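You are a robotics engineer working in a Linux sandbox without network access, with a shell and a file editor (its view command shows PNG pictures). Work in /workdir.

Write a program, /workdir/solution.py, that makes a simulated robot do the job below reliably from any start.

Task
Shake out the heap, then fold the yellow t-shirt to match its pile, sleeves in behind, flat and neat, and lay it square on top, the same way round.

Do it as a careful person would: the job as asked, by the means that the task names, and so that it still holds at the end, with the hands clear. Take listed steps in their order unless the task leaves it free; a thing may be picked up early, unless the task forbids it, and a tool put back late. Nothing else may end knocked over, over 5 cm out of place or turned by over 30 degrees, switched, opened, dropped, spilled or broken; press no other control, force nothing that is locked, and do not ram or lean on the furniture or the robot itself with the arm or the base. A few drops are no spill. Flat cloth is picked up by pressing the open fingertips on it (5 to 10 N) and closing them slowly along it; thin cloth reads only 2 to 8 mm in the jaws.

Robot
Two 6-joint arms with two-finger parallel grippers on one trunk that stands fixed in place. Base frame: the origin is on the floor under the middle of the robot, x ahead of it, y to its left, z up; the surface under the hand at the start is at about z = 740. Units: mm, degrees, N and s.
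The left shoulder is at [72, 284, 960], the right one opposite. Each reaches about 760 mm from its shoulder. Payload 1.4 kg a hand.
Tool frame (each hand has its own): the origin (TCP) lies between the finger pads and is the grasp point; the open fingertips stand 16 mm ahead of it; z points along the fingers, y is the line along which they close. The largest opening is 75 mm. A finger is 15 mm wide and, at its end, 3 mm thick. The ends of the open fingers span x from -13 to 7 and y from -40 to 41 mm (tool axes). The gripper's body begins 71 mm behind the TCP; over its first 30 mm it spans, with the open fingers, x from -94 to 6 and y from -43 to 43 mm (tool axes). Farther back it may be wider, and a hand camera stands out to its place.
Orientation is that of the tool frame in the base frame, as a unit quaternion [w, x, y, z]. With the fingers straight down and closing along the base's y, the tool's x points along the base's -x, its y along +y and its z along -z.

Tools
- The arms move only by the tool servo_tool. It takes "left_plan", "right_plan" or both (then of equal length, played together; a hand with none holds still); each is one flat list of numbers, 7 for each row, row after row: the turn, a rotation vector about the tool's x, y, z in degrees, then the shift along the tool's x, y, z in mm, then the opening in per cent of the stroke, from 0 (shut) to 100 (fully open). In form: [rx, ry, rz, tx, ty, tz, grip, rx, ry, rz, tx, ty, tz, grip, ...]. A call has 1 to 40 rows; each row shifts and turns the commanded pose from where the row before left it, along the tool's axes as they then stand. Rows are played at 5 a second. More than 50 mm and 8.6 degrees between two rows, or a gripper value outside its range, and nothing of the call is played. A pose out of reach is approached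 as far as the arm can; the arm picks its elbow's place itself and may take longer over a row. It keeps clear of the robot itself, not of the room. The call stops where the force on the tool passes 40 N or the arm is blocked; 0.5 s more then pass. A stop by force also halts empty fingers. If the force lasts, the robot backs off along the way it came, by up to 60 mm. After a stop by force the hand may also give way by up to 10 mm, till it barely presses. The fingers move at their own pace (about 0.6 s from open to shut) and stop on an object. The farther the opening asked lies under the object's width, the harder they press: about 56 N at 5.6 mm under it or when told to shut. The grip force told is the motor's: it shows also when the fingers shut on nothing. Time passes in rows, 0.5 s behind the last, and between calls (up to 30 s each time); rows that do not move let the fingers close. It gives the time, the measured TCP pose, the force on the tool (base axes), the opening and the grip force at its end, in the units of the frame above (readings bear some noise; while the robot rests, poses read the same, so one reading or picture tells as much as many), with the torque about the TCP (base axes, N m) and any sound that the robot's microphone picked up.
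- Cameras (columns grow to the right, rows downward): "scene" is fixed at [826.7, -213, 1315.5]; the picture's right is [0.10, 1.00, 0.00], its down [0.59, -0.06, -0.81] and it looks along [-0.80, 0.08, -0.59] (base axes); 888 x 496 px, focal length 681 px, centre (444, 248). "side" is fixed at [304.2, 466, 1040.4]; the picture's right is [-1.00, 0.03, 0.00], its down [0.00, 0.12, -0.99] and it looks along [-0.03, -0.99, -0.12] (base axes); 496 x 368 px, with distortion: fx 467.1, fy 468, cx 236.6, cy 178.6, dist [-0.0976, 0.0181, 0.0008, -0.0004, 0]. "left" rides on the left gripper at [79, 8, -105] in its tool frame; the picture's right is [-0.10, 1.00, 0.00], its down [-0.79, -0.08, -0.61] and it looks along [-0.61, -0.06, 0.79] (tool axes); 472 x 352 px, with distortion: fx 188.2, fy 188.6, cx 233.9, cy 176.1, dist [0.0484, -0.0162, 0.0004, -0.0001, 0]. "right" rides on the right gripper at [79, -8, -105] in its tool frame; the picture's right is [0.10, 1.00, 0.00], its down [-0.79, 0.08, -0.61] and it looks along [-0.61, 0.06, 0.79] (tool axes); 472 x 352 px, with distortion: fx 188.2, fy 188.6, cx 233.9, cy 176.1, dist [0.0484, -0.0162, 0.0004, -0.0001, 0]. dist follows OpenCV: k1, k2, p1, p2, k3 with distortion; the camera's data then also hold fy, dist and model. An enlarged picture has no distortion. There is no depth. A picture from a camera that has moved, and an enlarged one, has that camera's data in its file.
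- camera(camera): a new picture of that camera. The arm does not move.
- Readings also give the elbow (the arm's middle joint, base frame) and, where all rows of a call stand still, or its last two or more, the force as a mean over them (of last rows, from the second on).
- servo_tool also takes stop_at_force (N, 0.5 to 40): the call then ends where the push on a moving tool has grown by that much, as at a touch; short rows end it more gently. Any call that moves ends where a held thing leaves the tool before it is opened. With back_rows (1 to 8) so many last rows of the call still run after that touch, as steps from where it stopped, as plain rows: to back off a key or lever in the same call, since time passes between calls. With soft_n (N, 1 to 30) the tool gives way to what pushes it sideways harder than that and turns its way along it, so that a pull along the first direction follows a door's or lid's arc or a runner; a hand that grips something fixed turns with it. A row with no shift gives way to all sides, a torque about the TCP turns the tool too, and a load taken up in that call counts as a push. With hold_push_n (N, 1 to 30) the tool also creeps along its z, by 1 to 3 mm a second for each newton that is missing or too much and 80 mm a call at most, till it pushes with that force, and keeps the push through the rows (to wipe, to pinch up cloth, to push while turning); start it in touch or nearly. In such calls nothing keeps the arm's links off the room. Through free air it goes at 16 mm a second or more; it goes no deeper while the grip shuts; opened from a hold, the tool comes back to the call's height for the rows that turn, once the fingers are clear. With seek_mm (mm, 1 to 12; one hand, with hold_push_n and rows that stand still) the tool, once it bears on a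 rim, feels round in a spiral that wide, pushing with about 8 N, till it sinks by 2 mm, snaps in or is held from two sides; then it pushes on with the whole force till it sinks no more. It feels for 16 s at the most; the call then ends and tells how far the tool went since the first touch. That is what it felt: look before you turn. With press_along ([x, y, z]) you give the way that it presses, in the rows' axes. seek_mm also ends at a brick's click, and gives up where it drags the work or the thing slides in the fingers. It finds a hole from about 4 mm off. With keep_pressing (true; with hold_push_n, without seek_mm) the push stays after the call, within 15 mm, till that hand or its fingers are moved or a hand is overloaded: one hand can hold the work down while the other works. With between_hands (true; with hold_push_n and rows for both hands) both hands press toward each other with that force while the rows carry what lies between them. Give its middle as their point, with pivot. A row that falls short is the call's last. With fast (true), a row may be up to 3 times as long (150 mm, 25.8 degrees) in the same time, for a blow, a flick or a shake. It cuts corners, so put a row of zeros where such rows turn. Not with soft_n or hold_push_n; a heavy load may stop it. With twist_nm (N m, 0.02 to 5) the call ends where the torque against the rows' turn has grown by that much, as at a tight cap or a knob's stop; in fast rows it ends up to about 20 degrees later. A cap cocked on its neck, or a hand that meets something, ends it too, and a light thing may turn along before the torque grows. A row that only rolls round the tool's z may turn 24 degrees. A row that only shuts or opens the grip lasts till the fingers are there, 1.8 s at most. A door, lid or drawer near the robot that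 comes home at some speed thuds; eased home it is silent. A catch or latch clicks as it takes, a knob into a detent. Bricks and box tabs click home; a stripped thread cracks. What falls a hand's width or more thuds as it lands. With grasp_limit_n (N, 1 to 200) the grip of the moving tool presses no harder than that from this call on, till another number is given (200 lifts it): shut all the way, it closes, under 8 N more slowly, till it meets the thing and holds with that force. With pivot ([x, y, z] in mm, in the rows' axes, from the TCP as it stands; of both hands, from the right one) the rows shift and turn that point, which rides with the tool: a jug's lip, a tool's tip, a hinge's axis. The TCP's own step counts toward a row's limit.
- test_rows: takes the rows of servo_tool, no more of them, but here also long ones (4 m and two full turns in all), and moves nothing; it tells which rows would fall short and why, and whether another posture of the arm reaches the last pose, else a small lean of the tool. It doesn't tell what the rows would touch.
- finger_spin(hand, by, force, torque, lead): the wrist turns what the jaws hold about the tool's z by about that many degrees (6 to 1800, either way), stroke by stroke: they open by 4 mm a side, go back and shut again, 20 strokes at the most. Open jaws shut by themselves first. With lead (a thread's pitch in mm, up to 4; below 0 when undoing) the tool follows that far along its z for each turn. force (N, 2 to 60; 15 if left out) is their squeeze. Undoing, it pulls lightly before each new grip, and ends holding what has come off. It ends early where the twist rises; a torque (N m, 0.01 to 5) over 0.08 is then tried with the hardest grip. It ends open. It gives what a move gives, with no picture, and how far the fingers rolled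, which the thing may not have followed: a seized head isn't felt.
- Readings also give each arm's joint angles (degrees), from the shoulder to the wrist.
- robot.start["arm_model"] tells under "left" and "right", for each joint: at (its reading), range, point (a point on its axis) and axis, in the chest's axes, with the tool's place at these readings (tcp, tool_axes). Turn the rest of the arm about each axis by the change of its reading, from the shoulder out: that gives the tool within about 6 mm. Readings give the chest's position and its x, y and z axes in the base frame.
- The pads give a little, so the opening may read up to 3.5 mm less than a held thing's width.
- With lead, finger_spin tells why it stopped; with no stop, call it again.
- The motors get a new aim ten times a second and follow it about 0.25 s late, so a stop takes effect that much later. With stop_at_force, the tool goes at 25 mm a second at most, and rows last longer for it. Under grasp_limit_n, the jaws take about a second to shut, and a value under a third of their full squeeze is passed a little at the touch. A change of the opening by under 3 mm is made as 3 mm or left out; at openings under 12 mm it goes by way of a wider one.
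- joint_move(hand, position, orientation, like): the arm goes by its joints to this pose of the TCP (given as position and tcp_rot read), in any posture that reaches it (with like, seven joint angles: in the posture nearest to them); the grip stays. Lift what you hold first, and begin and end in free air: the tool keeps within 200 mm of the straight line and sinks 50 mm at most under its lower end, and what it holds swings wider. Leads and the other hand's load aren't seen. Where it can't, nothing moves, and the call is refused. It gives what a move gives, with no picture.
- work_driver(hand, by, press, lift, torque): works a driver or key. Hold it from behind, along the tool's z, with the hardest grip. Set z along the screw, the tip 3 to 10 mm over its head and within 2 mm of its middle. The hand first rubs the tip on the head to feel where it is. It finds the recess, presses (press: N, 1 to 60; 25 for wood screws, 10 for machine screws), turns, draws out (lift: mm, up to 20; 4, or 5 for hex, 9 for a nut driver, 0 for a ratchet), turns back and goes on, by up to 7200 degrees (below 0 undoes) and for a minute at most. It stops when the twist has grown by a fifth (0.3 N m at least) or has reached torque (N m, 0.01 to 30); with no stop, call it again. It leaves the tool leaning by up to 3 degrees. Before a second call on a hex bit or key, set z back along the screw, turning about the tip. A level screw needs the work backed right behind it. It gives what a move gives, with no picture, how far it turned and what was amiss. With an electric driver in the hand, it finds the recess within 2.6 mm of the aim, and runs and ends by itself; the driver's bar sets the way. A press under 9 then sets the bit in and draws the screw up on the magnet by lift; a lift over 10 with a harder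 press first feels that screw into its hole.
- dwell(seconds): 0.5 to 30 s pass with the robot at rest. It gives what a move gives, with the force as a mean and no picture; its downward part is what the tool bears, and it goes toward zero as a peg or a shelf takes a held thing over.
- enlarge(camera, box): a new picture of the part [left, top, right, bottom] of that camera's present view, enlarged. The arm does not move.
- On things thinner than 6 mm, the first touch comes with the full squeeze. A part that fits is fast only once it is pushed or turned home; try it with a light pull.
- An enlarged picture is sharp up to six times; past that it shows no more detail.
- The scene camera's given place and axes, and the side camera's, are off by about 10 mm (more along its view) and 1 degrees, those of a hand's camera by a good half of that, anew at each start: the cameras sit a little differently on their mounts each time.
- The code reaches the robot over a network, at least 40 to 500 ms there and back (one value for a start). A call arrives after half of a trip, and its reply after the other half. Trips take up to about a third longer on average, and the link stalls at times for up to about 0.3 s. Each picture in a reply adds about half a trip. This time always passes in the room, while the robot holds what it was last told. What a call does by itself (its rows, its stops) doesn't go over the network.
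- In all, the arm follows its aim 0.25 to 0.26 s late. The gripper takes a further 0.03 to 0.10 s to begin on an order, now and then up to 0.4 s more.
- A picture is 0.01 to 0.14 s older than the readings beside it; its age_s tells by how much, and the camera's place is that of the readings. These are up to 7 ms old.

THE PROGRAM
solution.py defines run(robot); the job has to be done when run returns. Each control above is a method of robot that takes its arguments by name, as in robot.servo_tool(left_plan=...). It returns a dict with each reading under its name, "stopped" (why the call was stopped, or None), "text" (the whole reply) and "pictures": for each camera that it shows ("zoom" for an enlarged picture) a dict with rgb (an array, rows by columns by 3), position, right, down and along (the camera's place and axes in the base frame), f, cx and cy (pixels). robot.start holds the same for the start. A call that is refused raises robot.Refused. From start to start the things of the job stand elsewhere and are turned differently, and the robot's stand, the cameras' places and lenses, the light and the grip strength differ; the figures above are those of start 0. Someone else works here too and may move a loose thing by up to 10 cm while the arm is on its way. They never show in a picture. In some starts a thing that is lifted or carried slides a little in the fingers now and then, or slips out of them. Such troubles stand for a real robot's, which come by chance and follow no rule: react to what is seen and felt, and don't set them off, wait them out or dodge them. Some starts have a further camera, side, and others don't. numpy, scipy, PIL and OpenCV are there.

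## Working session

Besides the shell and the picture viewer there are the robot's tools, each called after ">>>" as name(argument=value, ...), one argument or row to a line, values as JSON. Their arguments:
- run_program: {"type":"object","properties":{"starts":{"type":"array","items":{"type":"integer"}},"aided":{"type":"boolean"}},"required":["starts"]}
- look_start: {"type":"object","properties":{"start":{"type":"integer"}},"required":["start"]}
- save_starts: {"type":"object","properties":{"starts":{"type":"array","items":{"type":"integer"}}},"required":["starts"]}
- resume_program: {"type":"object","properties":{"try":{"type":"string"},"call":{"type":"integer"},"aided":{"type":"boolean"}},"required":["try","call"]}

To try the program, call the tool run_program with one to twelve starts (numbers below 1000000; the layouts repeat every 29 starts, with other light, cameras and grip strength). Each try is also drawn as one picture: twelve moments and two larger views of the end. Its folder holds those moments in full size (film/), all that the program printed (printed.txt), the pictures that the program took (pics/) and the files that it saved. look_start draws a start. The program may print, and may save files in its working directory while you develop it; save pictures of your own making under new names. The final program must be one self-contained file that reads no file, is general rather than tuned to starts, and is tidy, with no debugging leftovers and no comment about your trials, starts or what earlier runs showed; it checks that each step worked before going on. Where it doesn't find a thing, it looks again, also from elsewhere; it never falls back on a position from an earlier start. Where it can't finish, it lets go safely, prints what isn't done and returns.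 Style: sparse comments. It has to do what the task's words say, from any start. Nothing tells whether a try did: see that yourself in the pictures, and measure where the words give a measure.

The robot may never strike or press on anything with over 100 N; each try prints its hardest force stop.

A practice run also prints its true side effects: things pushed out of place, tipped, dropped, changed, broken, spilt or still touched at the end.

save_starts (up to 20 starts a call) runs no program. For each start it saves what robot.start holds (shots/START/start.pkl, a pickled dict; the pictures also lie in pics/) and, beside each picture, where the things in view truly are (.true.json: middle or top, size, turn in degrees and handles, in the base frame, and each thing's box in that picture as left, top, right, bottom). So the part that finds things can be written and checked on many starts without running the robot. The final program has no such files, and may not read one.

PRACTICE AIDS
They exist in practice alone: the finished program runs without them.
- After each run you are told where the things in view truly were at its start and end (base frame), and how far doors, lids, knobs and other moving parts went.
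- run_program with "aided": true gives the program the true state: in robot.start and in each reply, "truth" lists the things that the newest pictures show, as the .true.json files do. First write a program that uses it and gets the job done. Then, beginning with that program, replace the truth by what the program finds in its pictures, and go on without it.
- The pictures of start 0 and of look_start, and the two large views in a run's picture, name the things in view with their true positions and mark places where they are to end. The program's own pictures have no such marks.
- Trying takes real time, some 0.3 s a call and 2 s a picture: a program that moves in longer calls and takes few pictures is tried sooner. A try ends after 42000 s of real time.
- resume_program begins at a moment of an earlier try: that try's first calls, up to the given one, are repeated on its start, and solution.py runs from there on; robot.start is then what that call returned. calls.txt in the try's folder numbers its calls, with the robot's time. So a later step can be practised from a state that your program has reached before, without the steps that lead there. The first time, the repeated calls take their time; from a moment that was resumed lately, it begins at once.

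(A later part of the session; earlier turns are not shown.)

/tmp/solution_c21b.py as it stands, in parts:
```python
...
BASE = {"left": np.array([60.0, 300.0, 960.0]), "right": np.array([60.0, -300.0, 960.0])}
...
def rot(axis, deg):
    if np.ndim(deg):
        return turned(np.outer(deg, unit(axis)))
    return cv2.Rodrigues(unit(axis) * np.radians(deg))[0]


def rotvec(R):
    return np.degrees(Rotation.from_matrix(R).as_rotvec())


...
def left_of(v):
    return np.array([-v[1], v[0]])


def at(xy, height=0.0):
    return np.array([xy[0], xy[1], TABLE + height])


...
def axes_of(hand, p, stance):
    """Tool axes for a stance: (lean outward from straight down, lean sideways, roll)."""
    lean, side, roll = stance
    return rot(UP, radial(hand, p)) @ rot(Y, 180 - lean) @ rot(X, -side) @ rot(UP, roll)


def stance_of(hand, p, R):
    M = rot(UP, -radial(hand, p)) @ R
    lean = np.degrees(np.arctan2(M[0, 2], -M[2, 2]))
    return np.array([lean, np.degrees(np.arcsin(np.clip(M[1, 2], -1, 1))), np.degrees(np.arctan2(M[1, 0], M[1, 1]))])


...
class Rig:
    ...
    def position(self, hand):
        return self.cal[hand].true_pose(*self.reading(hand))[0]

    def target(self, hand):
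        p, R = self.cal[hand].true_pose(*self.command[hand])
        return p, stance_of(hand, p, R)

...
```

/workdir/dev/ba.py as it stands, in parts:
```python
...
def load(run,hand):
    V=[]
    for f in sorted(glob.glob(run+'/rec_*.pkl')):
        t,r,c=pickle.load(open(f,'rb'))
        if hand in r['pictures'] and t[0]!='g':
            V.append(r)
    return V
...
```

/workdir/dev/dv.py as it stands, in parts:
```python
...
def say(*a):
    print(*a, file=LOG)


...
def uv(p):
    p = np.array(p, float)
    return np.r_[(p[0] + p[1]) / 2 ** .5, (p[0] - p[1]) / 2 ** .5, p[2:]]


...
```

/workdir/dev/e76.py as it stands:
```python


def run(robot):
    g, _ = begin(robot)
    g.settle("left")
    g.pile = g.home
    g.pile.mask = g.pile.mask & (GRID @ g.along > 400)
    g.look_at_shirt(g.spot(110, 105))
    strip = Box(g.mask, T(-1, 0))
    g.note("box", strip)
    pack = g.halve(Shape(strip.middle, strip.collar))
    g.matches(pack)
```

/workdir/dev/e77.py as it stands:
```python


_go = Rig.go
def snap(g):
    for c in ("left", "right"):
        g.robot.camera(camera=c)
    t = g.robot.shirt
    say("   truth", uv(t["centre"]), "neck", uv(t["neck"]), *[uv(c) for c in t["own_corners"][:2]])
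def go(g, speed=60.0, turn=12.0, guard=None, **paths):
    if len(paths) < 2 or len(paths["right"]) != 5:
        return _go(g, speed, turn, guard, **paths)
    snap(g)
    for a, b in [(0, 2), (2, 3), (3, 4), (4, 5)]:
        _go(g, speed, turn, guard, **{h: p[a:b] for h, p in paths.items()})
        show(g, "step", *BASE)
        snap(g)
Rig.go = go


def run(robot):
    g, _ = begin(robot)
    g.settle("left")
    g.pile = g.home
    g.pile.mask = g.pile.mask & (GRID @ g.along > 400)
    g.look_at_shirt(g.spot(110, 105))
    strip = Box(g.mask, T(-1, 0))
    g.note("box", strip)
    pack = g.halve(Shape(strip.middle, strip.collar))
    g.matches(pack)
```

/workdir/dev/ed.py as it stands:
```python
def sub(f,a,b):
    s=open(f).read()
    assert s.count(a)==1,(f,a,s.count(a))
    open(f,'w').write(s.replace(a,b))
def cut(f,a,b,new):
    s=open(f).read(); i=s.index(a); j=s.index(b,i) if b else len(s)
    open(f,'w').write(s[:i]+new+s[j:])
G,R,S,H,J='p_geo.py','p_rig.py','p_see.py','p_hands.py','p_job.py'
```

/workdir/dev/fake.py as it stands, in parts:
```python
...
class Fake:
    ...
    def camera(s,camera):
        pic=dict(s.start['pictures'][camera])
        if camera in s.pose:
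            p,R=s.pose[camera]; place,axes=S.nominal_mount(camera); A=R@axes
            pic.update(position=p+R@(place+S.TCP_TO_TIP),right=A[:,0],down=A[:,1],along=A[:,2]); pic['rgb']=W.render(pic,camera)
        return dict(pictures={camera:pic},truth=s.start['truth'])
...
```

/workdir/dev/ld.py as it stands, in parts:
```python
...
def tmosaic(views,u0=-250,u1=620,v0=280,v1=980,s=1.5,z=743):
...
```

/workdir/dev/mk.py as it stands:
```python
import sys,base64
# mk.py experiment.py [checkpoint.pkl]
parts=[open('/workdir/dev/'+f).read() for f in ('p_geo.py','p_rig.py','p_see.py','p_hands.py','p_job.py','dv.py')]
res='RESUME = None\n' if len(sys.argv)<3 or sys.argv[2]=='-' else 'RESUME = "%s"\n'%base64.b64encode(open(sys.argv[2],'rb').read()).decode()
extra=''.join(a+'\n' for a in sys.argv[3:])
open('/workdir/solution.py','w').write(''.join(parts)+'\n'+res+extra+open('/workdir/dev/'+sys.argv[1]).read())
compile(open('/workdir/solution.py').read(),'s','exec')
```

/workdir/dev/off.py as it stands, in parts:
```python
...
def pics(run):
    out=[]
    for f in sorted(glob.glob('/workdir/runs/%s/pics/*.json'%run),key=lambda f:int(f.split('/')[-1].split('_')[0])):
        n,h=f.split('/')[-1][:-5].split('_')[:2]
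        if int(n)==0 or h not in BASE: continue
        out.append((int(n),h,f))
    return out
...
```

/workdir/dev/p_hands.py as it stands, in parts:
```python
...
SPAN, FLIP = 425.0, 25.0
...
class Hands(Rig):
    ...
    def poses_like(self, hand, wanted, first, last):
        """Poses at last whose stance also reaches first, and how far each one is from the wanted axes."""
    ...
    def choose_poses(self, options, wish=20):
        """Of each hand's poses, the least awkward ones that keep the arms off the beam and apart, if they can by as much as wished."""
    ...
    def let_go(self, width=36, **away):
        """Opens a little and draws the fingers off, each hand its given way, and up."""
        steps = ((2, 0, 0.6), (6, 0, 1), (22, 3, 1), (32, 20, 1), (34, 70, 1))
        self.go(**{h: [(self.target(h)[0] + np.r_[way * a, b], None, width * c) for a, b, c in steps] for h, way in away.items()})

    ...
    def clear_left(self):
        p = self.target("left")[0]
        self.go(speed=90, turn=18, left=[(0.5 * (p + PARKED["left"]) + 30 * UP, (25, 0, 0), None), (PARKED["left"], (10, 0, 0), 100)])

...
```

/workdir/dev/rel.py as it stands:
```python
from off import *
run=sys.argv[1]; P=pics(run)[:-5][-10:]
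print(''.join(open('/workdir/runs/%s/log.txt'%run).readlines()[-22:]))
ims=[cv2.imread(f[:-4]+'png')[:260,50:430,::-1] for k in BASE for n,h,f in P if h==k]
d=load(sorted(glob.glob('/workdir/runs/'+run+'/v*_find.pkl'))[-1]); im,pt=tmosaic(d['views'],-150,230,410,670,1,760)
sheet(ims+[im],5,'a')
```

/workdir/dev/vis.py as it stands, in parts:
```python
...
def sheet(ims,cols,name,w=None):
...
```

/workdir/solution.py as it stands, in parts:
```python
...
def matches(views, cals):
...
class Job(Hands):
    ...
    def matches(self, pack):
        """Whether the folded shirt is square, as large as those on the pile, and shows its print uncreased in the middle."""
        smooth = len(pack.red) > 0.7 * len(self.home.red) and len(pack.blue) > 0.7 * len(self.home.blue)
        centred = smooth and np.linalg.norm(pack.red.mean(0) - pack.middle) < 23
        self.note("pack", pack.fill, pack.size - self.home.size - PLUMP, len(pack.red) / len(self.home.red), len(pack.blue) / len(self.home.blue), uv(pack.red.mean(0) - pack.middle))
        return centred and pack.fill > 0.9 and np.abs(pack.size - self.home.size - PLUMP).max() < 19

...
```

>>> resume_program(
  try="099_start164",
  call=223,
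  aided=true,
)

```text
start 164: the program ran to its end; ended at 313 s after 41 calls; force stops 0; side effects: none; picture: runs/103_start164/film.png
truly, at the start (base frame, mm): yellow t-shirt middle [365.0, -349.0, 773.0], its own corners (two of the hem, then the upper outer ends) [[290.0, -295.0, 750.0], [330.0, -369.0, 741.0], [375.0, -452.0, 745.0], [397.0, -259.0, 741.0]], the middle of its top edge [453.0, -380.0, 745.0], 21% lying open; steel pot middle [163.0, -573.0, 768.0], turned 135.0 degrees; brass sieve middle [100.0, -614.0, 764.0], turned 135.0 degrees
truly, at the end (base frame, mm): yellow t-shirt middle [412.0, -363.0, 754.0], its own corners (two of the hem, then the upper outer ends) [[345.0, -402.0, 750.0], [342.0, -362.0, 753.0], [393.0, -390.0, 764.0], [387.0, -348.0, 745.0]], the middle of its top edge [344.0, -397.0, 755.0], 29% lying open; door middle [440.0, 440.0, 999.0], turned to 0.0 degrees (shut 0.0, open 100.0); door lever middle [644.0, 236.0, 1021.0], turned to -0.0 degrees (shut 0.0, open 40.0); steel pot middle [163.0, -573.0, 768.0], turned 135.0 degrees
truly, parts that move: door turns from 0 (shut) to 100 (open) degrees: 0 at the start, 0 to 0 on the way, 0 at the end; door lever turns from 0 (shut) to 40 (open) degrees: -0 at the start, -0 to -0 on the way, -0 at the end
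```

```bash
cd /workdir/dev; python3 rel.py 103_start164
```

```text
pinched  #237 t=292.5 l uv [243. 464. 757.] err [ 2. -1.  2.] F [ 0. -3.  1.] open 1.8 st [33.  1. -2.]
pinched  #237 t=292.5 r uv [227. 562. 752.] err [-3. -5. -5.] F [-1. -2.  0.] open 3.4 st [  4.  17. 103.]
    half 383.32 [444. 604.] [451. 606.] [100.  -3.] (29, 462) (39, 570)
halved   #238 t=297.5 l uv [  1. 475. 769.] err [0. 1. 9.] F [ 1. -2.  0.] open 1.8 st [56.  8.  0.]
halved   #238 t=297.5 r uv [  6. 583. 764.] err [1. 1. 4.] F [-1.  1.  2.] open 3.1 st [ 8. 40. 78.]
   truth [ 47. 542. 754.] neck [ 23. 525. 775.] [-25. 530. 750.] [ -9. 497. 753.]
step     #241 t=298.8 l uv [ -9. 477. 768.] err [2. 2. 8.] F [ 1. -3.  1.] open 19.2 st [56.  8.  0.]
step     #241 t=298.8 r uv [ -4. 583. 761.] err [2. 1. 1.] F [ 1. -0.  1.] open 19.0 st [ 8. 40. 78.]
   truth [ 47. 544. 754.] neck [ 19. 528. 777.] [-27. 532. 750.] [ -8. 500. 753.]
step     #244 t=299.9 l uv [-39. 478. 771.] err [-0.  3.  8.] F [ 2. -4.  1.] open 19.2 st [56.  8.  0.]
step     #244 t=299.9 r uv [-34. 582. 759.] err [ 1. -1. -3.] F [ 0.  1. -1.] open 19.0 st [ 8. 40. 78.]
   truth [ 35. 548. 754.] neck [-19. 528. 778.] [-40. 530. 750.] [-14. 498. 753.]
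step     #247 t=301.0 l uv [-54. 481. 787.] err [3. 4. 8.] F [ 1. -3.  1.] open 19.2 st [56.  8.  0.]
step     #247 t=301.0 r uv [-51. 585. 777.] err [ 2.  0. -3.] F [-0.  1. -1.] open 19.0 st [ 8. 40. 78.]
   truth [ 35. 548. 754.] neck [-37. 524. 755.] [-40. 528. 750.] [-14. 498. 753.]
step     #250 t=302.1 l uv [-58. 479. 823.] err [ 2.  3. -7.] F [-2.  4.  0.] open 19.2 st [62.  8.  0.]
step     #250 t=302.1 r uv [-55. 583. 827.] err [ 2. -1. -3.] F [-0.  0. -0.] open 19.0 st [ 8. 40. 78.]
   truth [ 35. 548. 754.] neck [-37. 524. 755.] [-40. 528. 750.] [-14. 498. 753.]
== shirt #260 t=310 real 124 top 792.0 open 0.29
== find #264 t=313 real 126 top 792.0 open 0.29 (392, 692, 81) (400, 685, 83)
    box [ 27. 542.] theta 207 [192. 195.] fill 0.94
    pack 0.94 [5. 7.] 0.84 1.27 [12. 17.]
```

View /workdir/v/a.jpg

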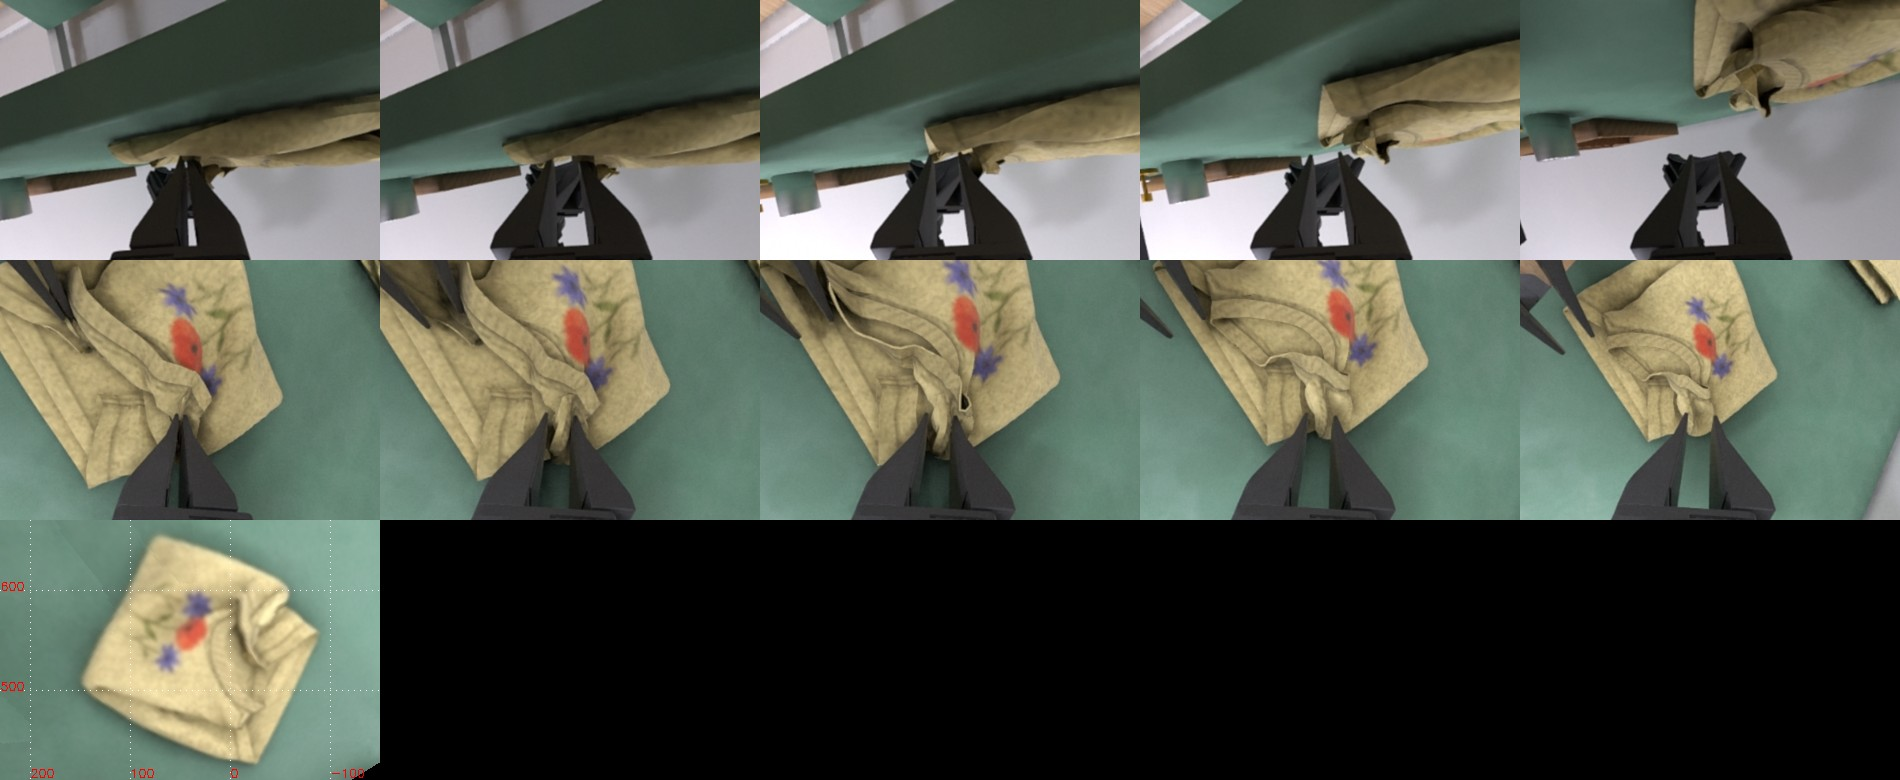

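```bash
cd /workdir/dev; cat > e78.py <<'EOF'


def snap(g):
    for c in ("scene", "right"):
        g.robot.camera(camera=c)
    t = g.robot.shirt
    say("   hands", uv(g.position("left")), uv(g.position("right")), "truth", uv(t["centre"]), "neck", uv(t["neck"]), *[uv(c) for c in t["own_corners"][:2]])
def turn_over_with_both(self, down, pull, goals):
    flip = rot(np.r_[left_of(down), 0], FLIP)
    ends = self.choose_poses({h: self.poses_like(h, flip @ axes_of(h, *self.target(h)), at(goals[h], 20), at(goals[h] + 62 * down, 40)) for h in BASE})
    paths = {}
    for h, (end, R) in ends.items():
        start, stance = self.position(h)[:2] + pull, self.target(h)[1]
        way, change = goals[h] - start, stance_of(h, end, R) - stance
        say("   turn", h, uv(rotvec(axes_of(h, at(goals[h], 20), stance + change) @ axes_of(h, *self.target(h)).T)))
        up = RAISE[h == "right"]
        paths[h] = [(at(start + 16 * down - back, 62 + up), None, None) for back in (pull, 0)]
        for a in np.radians([65, 95, 125, 150, 168, 180]):
            share = (1 - np.cos(a)) / 2
            paths[h].append((at(start + way * share, 20 + (0.37 * way @ down - 20 + up) * np.sin(a)), stance + change * share, None))
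    snap(self)
    for a in range(0, 8, 2):
        self.go(speed=32, **{h: p[a:a + 2] for h, p in paths.items()})
        snap(self)
    self.let_go(26, left=1.8 * down, right=1.8 * down)
    self.clear_left()
Hands.turn_over_with_both = turn_over_with_both
EOF
cat e76.py >> e78.py; python3 mk.py e78.py /tmp/c164.pkl 'RAISE = 0, 0'; cat > rel.py <<'EOF'
from off import *
run=sys.argv[1]; P=pics(run)[:-5][-5:]
print(''.join(open('/workdir/runs/%s/log.txt'%run).readlines()[-14:]))
S=sorted(glob.glob('/workdir/runs/%s/pics/*scene.png'%run))[-5:]
ims=[cv2.resize(cv2.imread(f)[170:400,170:506,::-1],(380,260)) for f in S]+[cv2.imread(f[:-4]+'png')[:260,50:430,::-1] for n,h,f in P]
d=load(sorted(glob.glob('/workdir/runs/'+run+'/v*_find.pkl'))[-1]); im,pt=tmosaic(d['views'],-150,230,410,670,1,760)
sheet(ims+[im],5,'a')
EOF
```

```text
(no output)
```

>>> resume_program(
  try="099_start164",
  call=223,
  aided=true,
)

```text
start 164: the program ran to its end; ended at 314 s after 41 calls; force stops 0; side effects: none; picture: runs/104_start164/film.png
truly, at the start (base frame, mm): yellow t-shirt middle [365.0, -349.0, 773.0], its own corners (two of the hem, then the upper outer ends) [[290.0, -295.0, 750.0], [330.0, -369.0, 741.0], [375.0, -452.0, 745.0], [397.0, -259.0, 741.0]], the middle of its top edge [453.0, -380.0, 745.0], 21% lying open; steel pot middle [163.0, -573.0, 768.0], turned 135.0 degrees; brass sieve middle [100.0, -614.0, 764.0], turned 135.0 degrees
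truly, at the end (base frame, mm): yellow t-shirt middle [420.0, -359.0, 756.0], its own corners (two of the hem, then the upper outer ends) [[354.0, -400.0, 750.0], [347.0, -362.0, 753.0], [417.0, -392.0, 763.0], [409.0, -351.0, 744.0]], the middle of its top edge [352.0, -392.0, 749.0], 29% lying open; door middle [440.0, 440.0, 999.0], turned to 0.0 degrees (shut 0.0, open 100.0); door lever middle [644.0, 236.0, 1021.0], turned to -0.0 degrees (shut 0.0, open 40.0); steel pot middle [163.0, -573.0, 768.0], turned 135.0 degrees
truly, parts that move: door turns from 0 (shut) to 100 (open) degrees: 0 at the start, 0 to 0 on the way, 0 at the end; door lever turns from 0 (shut) to 40 (open) degrees: -0 at the start, -0 to -0 on the way, -0 at the end
```

```bash
cd /workdir/dev; python3 rel.py 104_start164
```

```text
pinched  #237 t=292.4 l uv [243. 464. 755.] err [ 1. -1. -0.] F [ 0. -3.  1.] open 1.6 st [33.  1. -2.]
pinched  #237 t=292.4 r uv [228. 564. 752.] err [-3. -5. -5.] F [ 1.  0. -0.] open 3.1 st [  4.  17. 103.]
    half 383.32 [444. 604.] [451. 606.] [100.  -3.] (29, 462) (38, 571)
   turn left [-31.  -0. -16.]
   turn right [ 1. 26.  1.]
   hands [243. 464. 755.] [228. 564. 752.] truth [ 88. 520. 749.] neck [260. 513. 742.] [-75. 539. 752.] [-78. 502. 754.]
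   hands [324. 459. 792.] [307. 562. 805.] truth [172. 524. 755.] neck [345. 518. 773.] [  7. 542. 752.] [  5. 504. 754.]
   hands [157. 467. 855.] [151. 571. 854.] truth [120. 532. 770.] neck [180. 518. 837.] [  1. 539. 752.] [  2. 501. 754.]
   hands [ 25. 476. 822.] [ 24. 584. 814.] truth [ 53. 544. 762.] neck [ 47. 528. 803.] [-25. 532. 751.] [-13. 492. 754.]
   hands [  3. 477. 770.] [  3. 584. 765.] truth [ 45. 547. 755.] neck [ 20. 530. 770.] [-28. 534. 750.] [-13. 499. 754.]
== shirt #260 t=311 real 130 top 798.0 open 0.29
== find #264 t=314 real 132 top 798.0 open 0.29 (392, 692, 81) (400, 685, 83)
    box [ 34. 545.] theta 203 [186. 200.] fill 0.93
    pack 0.93 [ 0. 11.] 1.07 1.1 [18. 15.]
```

View /workdir/v/a.jpg

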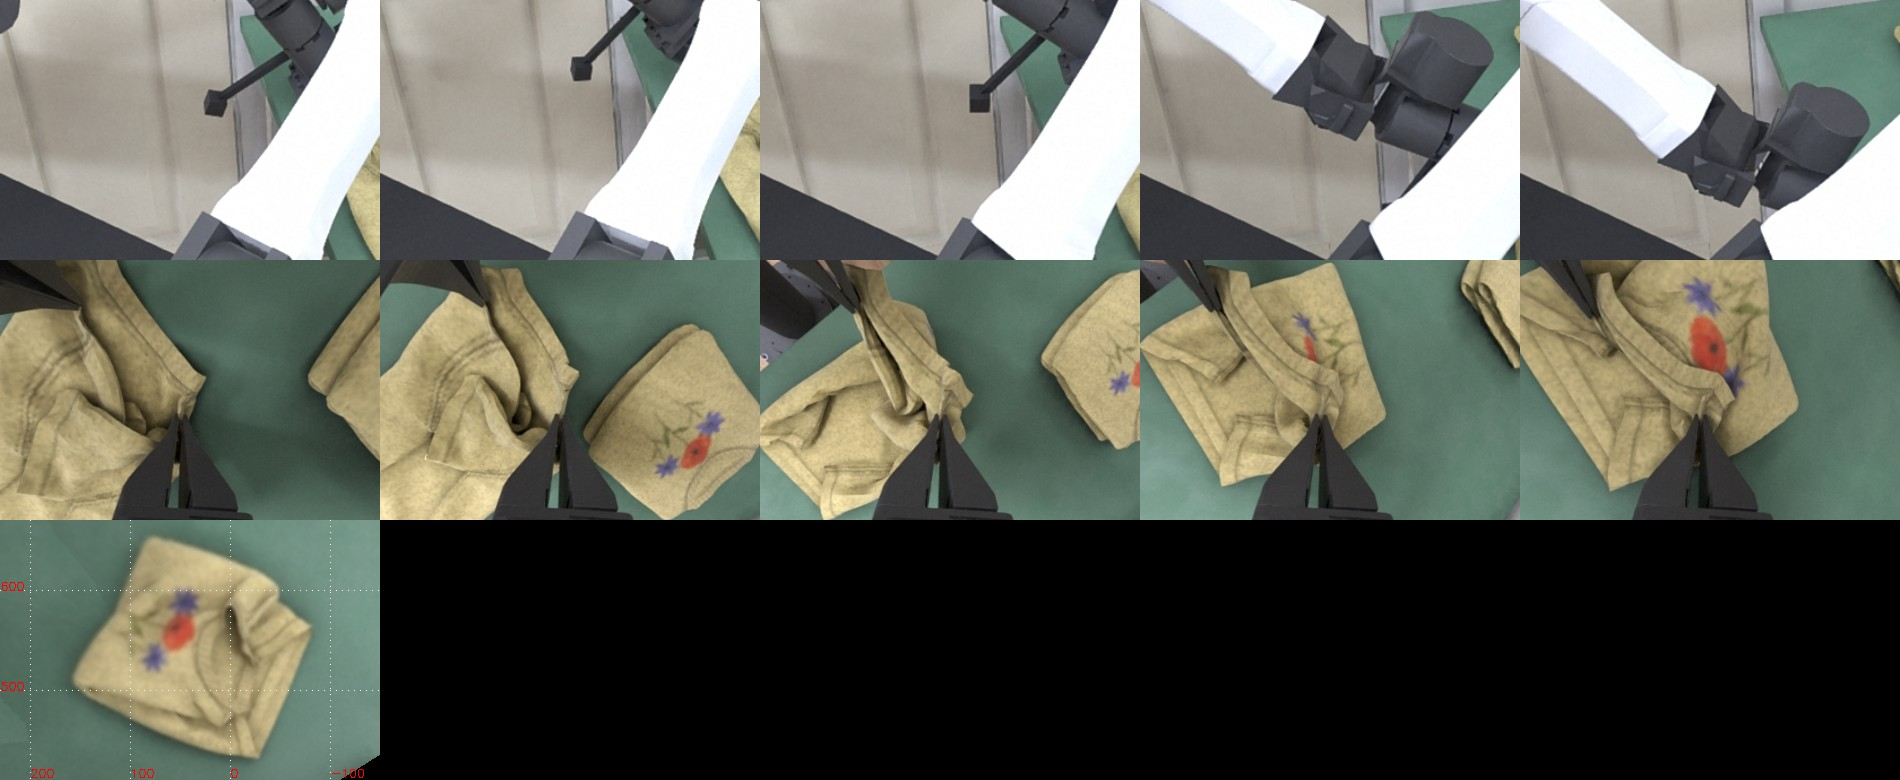

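```bash
cd /workdir/dev; cat > var.py <<'EOF'
import sys,subprocess
# var.py ck.pkl old new old new ...
subprocess.run(['python3','mk.py','e76.py',sys.argv[1]],check=True)
s=open('/workdir/solution.py').read()
for a,b in zip(sys.argv[2::2],sys.argv[3::2]):
    assert s.count(a)==1,(a,s.count(a)); s=s.replace(a,b)
s=s.replace('    g.matches(pack)\n','    g.matches(pack)\n    t = g.robot.shirt\n    say("   truth", uv(t["centre"]), "neck", uv(t["neck"]), *[uv(c) for c in t["own_corners"][:2]], t["top_z"], %r)\n'%sys.argv[3::2])
open('/workdir/solution.py','w').write(s)
EOF
cat > pk.py <<'EOF'
from ld import *
ims=[]
for r in sorted(sum([glob.glob('/workdir/runs/'+a) for a in sys.argv[1:]],[])):
    print(r[14:]); print(''.join(l for l in open(r+'/log.txt') if l.split()[0] in ('pinched','half','halved','box','pack','truth','FAILED','!!')),end='')
    d=load(sorted(glob.glob(r+'/v*_find.pkl'))[-1]); im,pt=tmosaic(d['views'],-120,200,360,680,1,760); cv2.putText(im,r[14:],(3,14),0,.5,(255,0,0),1); ims.append(im)
sheet(ims,5,'a')
EOF
python3 var.py /tmp/c164.pkl '0.37 * way' '0.5 * way' '[580, 675], [0, 20]' '[580, 675], [0, 8]'
```

```text
(no output)
```

>>> resume_program(
  try="099_start164",
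  call=223,
  aided=true,
)

```text
start 164: the program ran to its end; ended at 311 s after 28 calls; force stops 0; side effects: none; picture: runs/105_start164/film.png
truly, at the start (base frame, mm): yellow t-shirt middle [365.0, -349.0, 773.0], its own corners (two of the hem, then the upper outer ends) [[290.0, -295.0, 750.0], [330.0, -369.0, 741.0], [375.0, -452.0, 745.0], [397.0, -259.0, 741.0]], the middle of its top edge [453.0, -380.0, 745.0], 21% lying open; steel pot middle [163.0, -573.0, 768.0], turned 135.0 degrees; brass sieve middle [100.0, -614.0, 764.0], turned 135.0 degrees
truly, at the end (base frame, mm): yellow t-shirt middle [413.0, -357.0, 755.0], its own corners (two of the hem, then the upper outer ends) [[369.0, -392.0, 748.0], [353.0, -358.0, 754.0], [384.0, -379.0, 762.0], [390.0, -395.0, 749.0]], the middle of its top edge [326.0, -397.0, 745.0], 27% lying open; door middle [440.0, 440.0, 999.0], turned to 0.0 degrees (shut 0.0, open 100.0); door lever middle [644.0, 236.0, 1021.0], turned to -0.0 degrees (shut 0.0, open 40.0); steel pot middle [163.0, -573.0, 768.0], turned 135.0 degrees
truly, parts that move: door turns from 0 (shut) to 100 (open) degrees: 0 at the start, 0 to 0 on the way, 0 at the end; door lever turns from 0 (shut) to 40 (open) degrees: -0 at the start, -0 to -0 on the way, -0 at the end
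```

```bash
cd /workdir/dev; python3 var.py /tmp/c164.pkl '[20, -15]' '[20, -9]' 'far - down, 18' 'far - down, 11' '[580, 675], [0, 20]' '[580, 675], [0, 8]'
```

```text
(no output)
```

>>> resume_program(
  try="099_start164",
  call=223,
  aided=true,
)

```text
start 164: the program ran to its end; ended at 311 s after 28 calls; force stops 0; side effects: none; picture: runs/106_start164/film.png
truly, at the start (base frame, mm): yellow t-shirt middle [365.0, -349.0, 773.0], its own corners (two of the hem, then the upper outer ends) [[290.0, -295.0, 750.0], [330.0, -369.0, 741.0], [375.0, -452.0, 745.0], [397.0, -259.0, 741.0]], the middle of its top edge [453.0, -380.0, 745.0], 21% lying open; steel pot middle [163.0, -573.0, 768.0], turned 135.0 degrees; brass sieve middle [100.0, -614.0, 764.0], turned 135.0 degrees
truly, at the end (base frame, mm): yellow t-shirt middle [416.0, -345.0, 755.0], its own corners (two of the hem, then the upper outer ends) [[359.0, -396.0, 749.0], [342.0, -357.0, 754.0], [419.0, -387.0, 763.0], [434.0, -346.0, 745.0]], the middle of its top edge [336.0, -383.0, 749.0], 29% lying open; door middle [440.0, 440.0, 999.0], turned to 0.0 degrees (shut 0.0, open 100.0); door lever middle [644.0, 236.0, 1021.0], turned to -0.0 degrees (shut 0.0, open 40.0); steel pot middle [163.0, -573.0, 768.0], turned 135.0 degrees
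truly, parts that move: door turns from 0 (shut) to 100 (open) degrees: 0 at the start, 0 to 0 on the way, 0 at the end; door lever turns from 0 (shut) to 40 (open) degrees: -0 at the start, -0 to -0 on the way, -0 at the end
```

```bash
cd /workdir/dev; python3 pk.py '10[56]_*'
```

```text
105_start164
    box [ 75. 523.] theta 178 [170. 386.] fill 0.97
pinched  #237 t=292.6 l uv [241. 464. 756.] err [ 1. -1.  0.] F [ 0. -4.  0.] open 1.8 st [33.  1. -2.]
pinched  #237 t=292.6 r uv [227. 562. 751.] err [-4. -5. -6.] F [ 0. -1. -0.] open 3.1 st [  4.  17. 103.]
    half 383.45 [444. 604.] [451. 606.] [100.  -3.] (31, 461) (39, 569)
halved   #238 t=297.8 l uv [  2. 477. 770.] err [ 0.  2. 10.] F [ 1. -2.  2.] open 1.6 st [56.  8. 13.]
halved   #238 t=297.8 r uv [  7. 584. 765.] err [2. 2. 5.] F [ 0. -0.  1.] open 2.9 st [ 8. 40. 78.]
    box [ 38. 543.] theta 199 [192. 185.] fill 0.94
    pack 0.94 [ 6. -4.] 1.14 1.5 [-6.  7.]
   truth [ 40. 544. 755.] neck [-50. 511. 745.] [-16. 538. 748.] [ -4. 503. 754.] 784.0 ['0.5 * way', '[580, 675], [0, 8]']
106_start164
    box [ 75. 523.] theta 178 [170. 386.] fill 0.97
pinched  #237 t=292.9 l uv [243. 465. 759.] err [2. 1. 3.] F [0. 2. 1.] open 1.6 st [33.  1. -2.]
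pinched  #237 t=292.9 r uv [231. 574. 753.] err [-2. -4. -3.] F [ 1.  0. -0.] open 2.1 st [  5.  13. 102.]
    half 383.32 [444. 604.] [451. 606.] [100.  -3.] (29, 463) (35, 582)
halved   #238 t=297.9 l uv [  3. 477. 768.] err [2. 1. 9.] F [ 1. -1.  0.] open 1.6 st [64.  8.  0.]
halved   #238 t=297.9 r uv [  3. 594. 763.] err [ 1. -1.  3.] F [-1.  0.  1.] open 2.1 st [ 8. 40. 78.]
    box [ 40. 534.] theta 195 [193. 194.] fill 0.94
    pack 0.94 [6. 5.] 1.44 1.55 [12.  2.]
   truth [ 50. 538. 755.] neck [-33. 508. 749.] [-26. 534. 749.] [-11. 494. 754.] 786.0 ['[20, -9]', 'far - down, 11', '[580, 675], [0, 8]']
```

View /workdir/v/a.jpg

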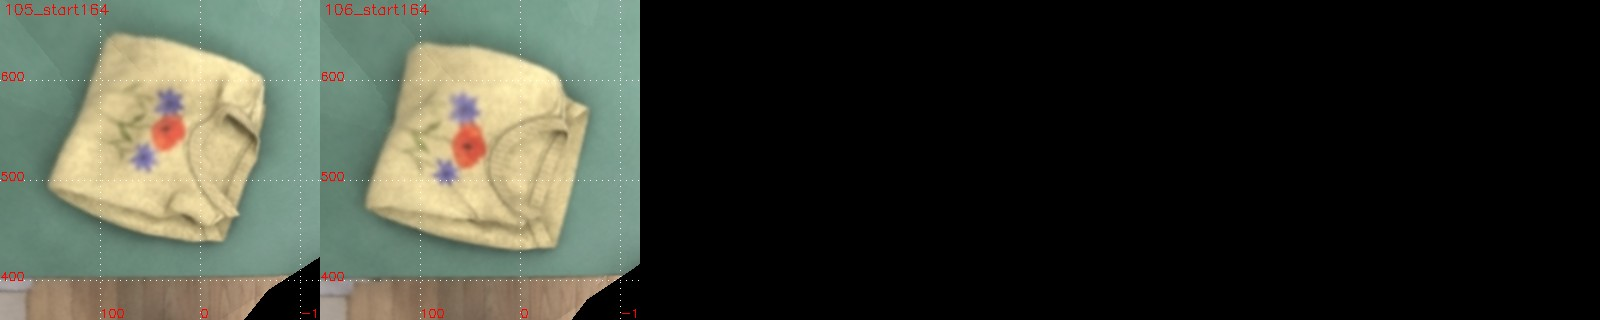

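```bash
cd /workdir/dev; python3 - <<'EOF'
from ed import *
sub(J,'[20, -15]','[20, -9]'); sub(J,'far - down, 18','far - down, 11'); sub(H,'[580, 675], [0, 20]','[580, 675], [0, 8]'); sub(H,'0.37 * way','0.42 * way')
EOF
python3 var.py /tmp/c164.pkl
```

```text
(no output)
```

>>> resume_program(
  try="099_start164",
  call=223,
  aided=true,
)

```text
start 164: the program ran to its end; ended at 310 s after 28 calls; force stops 0; side effects: none; picture: runs/107_start164/film.png
truly, at the start (base frame, mm): yellow t-shirt middle [365.0, -349.0, 773.0], its own corners (two of the hem, then the upper outer ends) [[290.0, -295.0, 750.0], [330.0, -369.0, 741.0], [375.0, -452.0, 745.0], [397.0, -259.0, 741.0]], the middle of its top edge [453.0, -380.0, 745.0], 21% lying open; steel pot middle [163.0, -573.0, 768.0], turned 135.0 degrees; brass sieve middle [100.0, -614.0, 764.0], turned 135.0 degrees
truly, at the end (base frame, mm): yellow t-shirt middle [421.0, -328.0, 755.0], its own corners (two of the hem, then the upper outer ends) [[379.0, -383.0, 749.0], [355.0, -353.0, 754.0], [433.0, -368.0, 752.0], [472.0, -336.0, 745.0]], the middle of its top edge [342.0, -383.0, 751.0], 29% lying open; door middle [440.0, 440.0, 999.0], turned to 0.0 degrees (shut 0.0, open 100.0); door lever middle [644.0, 236.0, 1021.0], turned to -0.0 degrees (shut 0.0, open 40.0); steel pot middle [163.0, -573.0, 768.0], turned 135.0 degrees
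truly, parts that move: door turns from 0 (shut) to 100 (open) degrees: 0 at the start, 0 to 0 on the way, 0 at the end; door lever turns from 0 (shut) to 40 (open) degrees: -0 at the start, -0 to -0 on the way, -0 at the end
```

```bash
cd /workdir/dev; python3 var.py /tmp/c150.pkl
```

```text
(no output)
```

>>> resume_program(
  try="094_start150",
  call=188,
  aided=true,
)

```text
start 150: the program ran to its end; ended at 272 s after 28 calls; force stops 0; side effects: none; picture: runs/108_start150/film.png
truly, at the start (base frame, mm): yellow t-shirt middle [434.0, -351.0, 773.0], its own corners (two of the hem, then the upper outer ends) [[509.0, -405.0, 750.0], [469.0, -331.0, 741.0], [424.0, -248.0, 745.0], [402.0, -441.0, 741.0]], the middle of its top edge [346.0, -320.0, 745.0], 21% lying open; steel pot middle [233.0, -573.0, 768.0], turned 135.0 degrees; brass sieve middle [171.0, -614.0, 764.0], turned 135.0 degrees
truly, at the end (base frame, mm): yellow t-shirt middle [426.0, -394.0, 755.0], its own corners (two of the hem, then the upper outer ends) [[372.0, -447.0, 747.0], [388.0, -396.0, 748.0], [433.0, -429.0, 755.0], [392.0, -376.0, 749.0]], the middle of its top edge [324.0, -414.0, 742.0], 27% lying open; door middle [511.0, 440.0, 999.0], turned to 0.0 degrees (shut 0.0, open 100.0); steel pot middle [233.0, -573.0, 768.0], turned 135.0 degrees; door lever middle [715.0, 236.0, 1021.0], turned to -0.0 degrees (shut 0.0, open 40.0)
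truly, parts that move: door turns from 0 (shut) to 100 (open) degrees: 0 at the start, 0 to 0 on the way, 0 at the end; door lever turns from 0 (shut) to 40 (open) degrees: -0 at the start, -0 to -0 on the way, -0 at the end
```

```bash
cd /workdir/dev; python3 pk.py '10[78]_*'
```

```text
107_start164
    box [ 75. 523.] theta 178 [169. 386.] fill 0.97
pinched  #237 t=292.8 l uv [243. 471. 760.] err [1. 0. 4.] F [ 0.  1. -0.] open 1.6 st [35.  1. -2.]
pinched  #237 t=292.8 r uv [230. 576. 754.] err [-3. -3. -3.] F [ 0. -1.  0.] open 2.1 st [  5.  13. 102.]
    half 383.44 [445. 605.] [451. 606.] [100.  -3.] (30, 464) (36, 583)
halved   #238 t=297.7 l uv [  5. 481. 769.] err [2. 0. 9.] F [ 1. -1.  1.] open 1.6 st [64.  8.  0.]
halved   #238 t=297.7 r uv [  3. 596. 763.] err [1. 0. 3.] F [ 0. -1.  1.] open 2.1 st [ 8. 40. 78.]
    box [ 60. 530.] theta 180 [195. 197.] fill 0.93
    pack 0.93 [9. 8.] 1.28 1.5 [ 2. -4.]
   truth [ 66. 530. 755.] neck [-29. 513. 751.] [ -3. 539. 749.] [  1. 501. 754.] 784.0 []
108_start150
    box [110. 547.] theta 181 [157. 386.] fill 0.99
pinched  #202 t=253.4 l uv [273. 499. 760.] err [2. 1. 3.] F [ 0. -0. -0.] open 1.6 st [44. -3.  3.]
pinched  #202 t=253.4 r uv [293. 598. 763.] err [-0.  1.  4.] F [-1. -2. -1.] open 2.6 st [ 24.  29. -46.]
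    half 384.04 [470. 620.] [470. 618.] [79.  2.] (31, 490) (16, 602)
halved   #203 t=258.4 l uv [ 15. 489. 766.] err [1. 0. 6.] F [ 1. -2.  1.] open 1.0 st [64.  8. 13.]
halved   #203 t=258.4 r uv [  4. 599. 764.] err [1. 1. 4.] F [1. 1. 1.] open 2.6 st [ 24.  40. -65.]
    box [ 12. 568.] theta 210 [174. 198.] fill 0.96
    pack 0.96 [-10.   7.] 1.29 1.51 [-15.  -3.]
   truth [ 23. 580. 755.] neck [-64. 522. 742.] [-53. 579. 747.] [ -6. 554. 748.] 787.0 []
```

View /workdir/v/a.jpg

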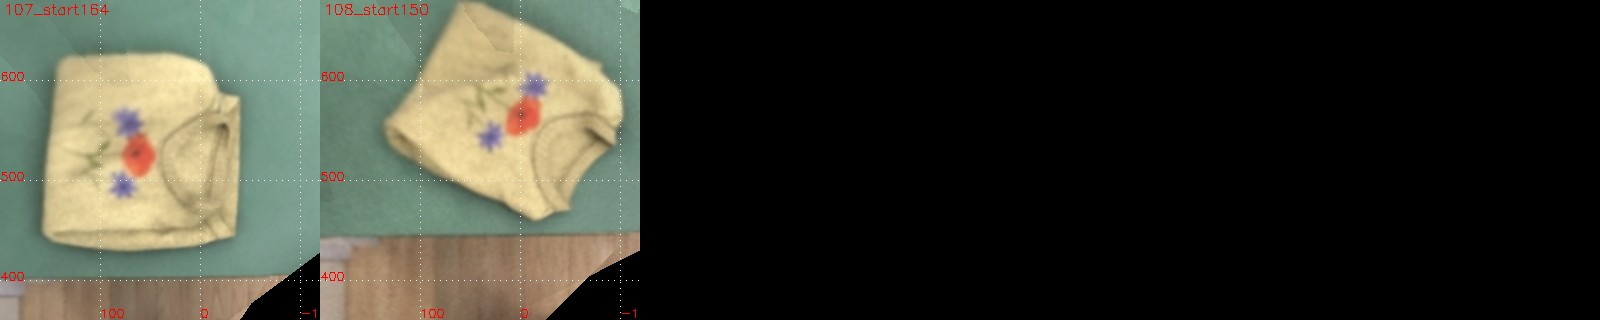

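```bash
cd /workdir/dev; python3 mk.py e77.py /tmp/c150.pkl; cat > rel.py <<'EOF'
from off import *
run=sys.argv[1]; P=pics(run)[:-5][-10:]
print(''.join(open('/workdir/runs/%s/log.txt'%run).readlines()[-22:]))
ims=[cv2.imread(f[:-4]+'png')[:260,50:430,::-1] for k in BASE for n,h,f in P if h==k]
d=load(sorted(glob.glob('/workdir/runs/'+run+'/v*_find.pkl'))[-1]); im,pt=tmosaic(d['views'],-150,230,410,670,1,760)
sheet(ims+[im],5,'a')
EOF
```

```text
(no output)
```

>>> resume_program(
  try="094_start150",
  call=188,
  aided=true,
)

```text
start 150: the program ran to its end; ended at 276 s after 41 calls; force stops 0; side effects: none; picture: runs/109_start150/film.png
truly, at the start (base frame, mm): yellow t-shirt middle [434.0, -351.0, 773.0], its own corners (two of the hem, then the upper outer ends) [[509.0, -405.0, 750.0], [469.0, -331.0, 741.0], [424.0, -248.0, 745.0], [402.0, -441.0, 741.0]], the middle of its top edge [346.0, -320.0, 745.0], 21% lying open; steel pot middle [233.0, -573.0, 768.0], turned 135.0 degrees; brass sieve middle [171.0, -614.0, 764.0], turned 135.0 degrees
truly, at the end (base frame, mm): yellow t-shirt middle [426.0, -386.0, 756.0], its own corners (two of the hem, then the upper outer ends) [[373.0, -444.0, 746.0], [386.0, -395.0, 753.0], [421.0, -427.0, 762.0], [449.0, -429.0, 757.0]], the middle of its top edge [376.0, -394.0, 776.0], 24% lying open; door middle [511.0, 440.0, 999.0], turned to 0.0 degrees (shut 0.0, open 100.0); steel pot middle [233.0, -573.0, 768.0], turned 135.0 degrees; door lever middle [715.0, 236.0, 1021.0], turned to -0.0 degrees (shut 0.0, open 40.0); brass sieve middle [171.0, -614.0, 764.0], turned 135.0 degrees
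truly, parts that move: door turns from 0 (shut) to 100 (open) degrees: 0 at the start, 0 to 0 on the way, 0 at the end; door lever turns from 0 (shut) to 40 (open) degrees: -0 at the start, -0 to -0 on the way, -0 at the end
```

```bash
cd /workdir/dev; python3 rel.py 109_start150
```

```text
pinched  #202 t=253.3 l uv [274. 498. 760.] err [3. 0. 3.] F [-0. -5.  0.] open 1.6 st [44. -3.  3.]
pinched  #202 t=253.3 r uv [290. 596. 763.] err [0. 0. 4.] F [-2. -2. -1.] open 2.6 st [ 24.  29. -46.]
    half 384.06 [470. 620.] [470. 618.] [80.  2.] (30, 490) (18, 600)
halved   #203 t=258.3 l uv [ 14. 491. 770.] err [ 2.  2. 10.] F [ 0. -1.  1.] open 1.6 st [64.  8. 13.]
halved   #203 t=258.3 r uv [  7. 599. 766.] err [2. 3. 6.] F [ 1. -0.  2.] open 2.6 st [ 24.  48. -65.]
   truth [ 59. 569. 755.] neck [ 30. 554. 774.] [-18. 583. 745.] [ 21. 553. 752.]
step     #206 t=260.3 l uv [  3. 491. 768.] err [1. 3. 8.] F [ 0. -2.  0.] open 19.5 st [64.  8. 13.]
step     #206 t=260.3 r uv [ -4. 599. 763.] err [2. 3. 3.] F [1. 0. 1.] open 19.5 st [ 24.  48. -65.]
   truth [ 53. 572. 755.] neck [ 18. 552. 774.] [-25. 582. 745.] [ 16. 554. 752.]
step     #209 t=261.6 l uv [-25. 490. 771.] err [2. 3. 8.] F [ 2. -3.  1.] open 19.5 st [64.  8. 13.]
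step     #209 t=261.6 r uv [-31. 596. 763.] err [4. 1. 0.] F [0. 1. 0.] open 19.5 st [ 24.  48. -65.]
   truth [ 28. 574. 755.] neck [ -6. 550. 774.] [-49. 578. 745.] [ -6. 552. 752.]
step     #212 t=262.8 l uv [-41. 490. 784.] err [4. 2. 4.] F [ 1. -1.  0.] open 19.5 st [64.  8. 13.]
step     #212 t=262.8 r uv [-50. 593. 779.] err [ 3. -1. -1.] F [0. 1. 0.] open 19.5 st [ 24.  48. -65.]
   truth [ 28. 574. 756.] neck [-18. 546. 780.] [-50. 578. 746.] [ -6. 552. 752.]
step     #215 t=264.1 l uv [-44. 485. 815.] err [  5.  -2. -15.] F [ 0. -0. -1.] open 19.5 st [64.  8. 13.]
step     #215 t=264.1 r uv [-55. 592. 828.] err [ 2. -3. -2.] F [ 0.  1. -0.] open 19.5 st [ 24.  48. -65.]
   truth [ 28. 574. 756.] neck [-13. 544. 776.] [-50. 578. 746.] [ -6. 552. 753.]
== shirt #225 t=273 real 174 top 802.0 open 0.24
== find #229 t=276 real 177 top 802.0 open 0.24 (455, 604, 89) (460, 599, 91)
    box [ 31. 566.] theta 205 [176. 172.] fill 0.96
    pack 0.96 [ -7. -19.] 1.26 1.74 [-31. -12.]
```

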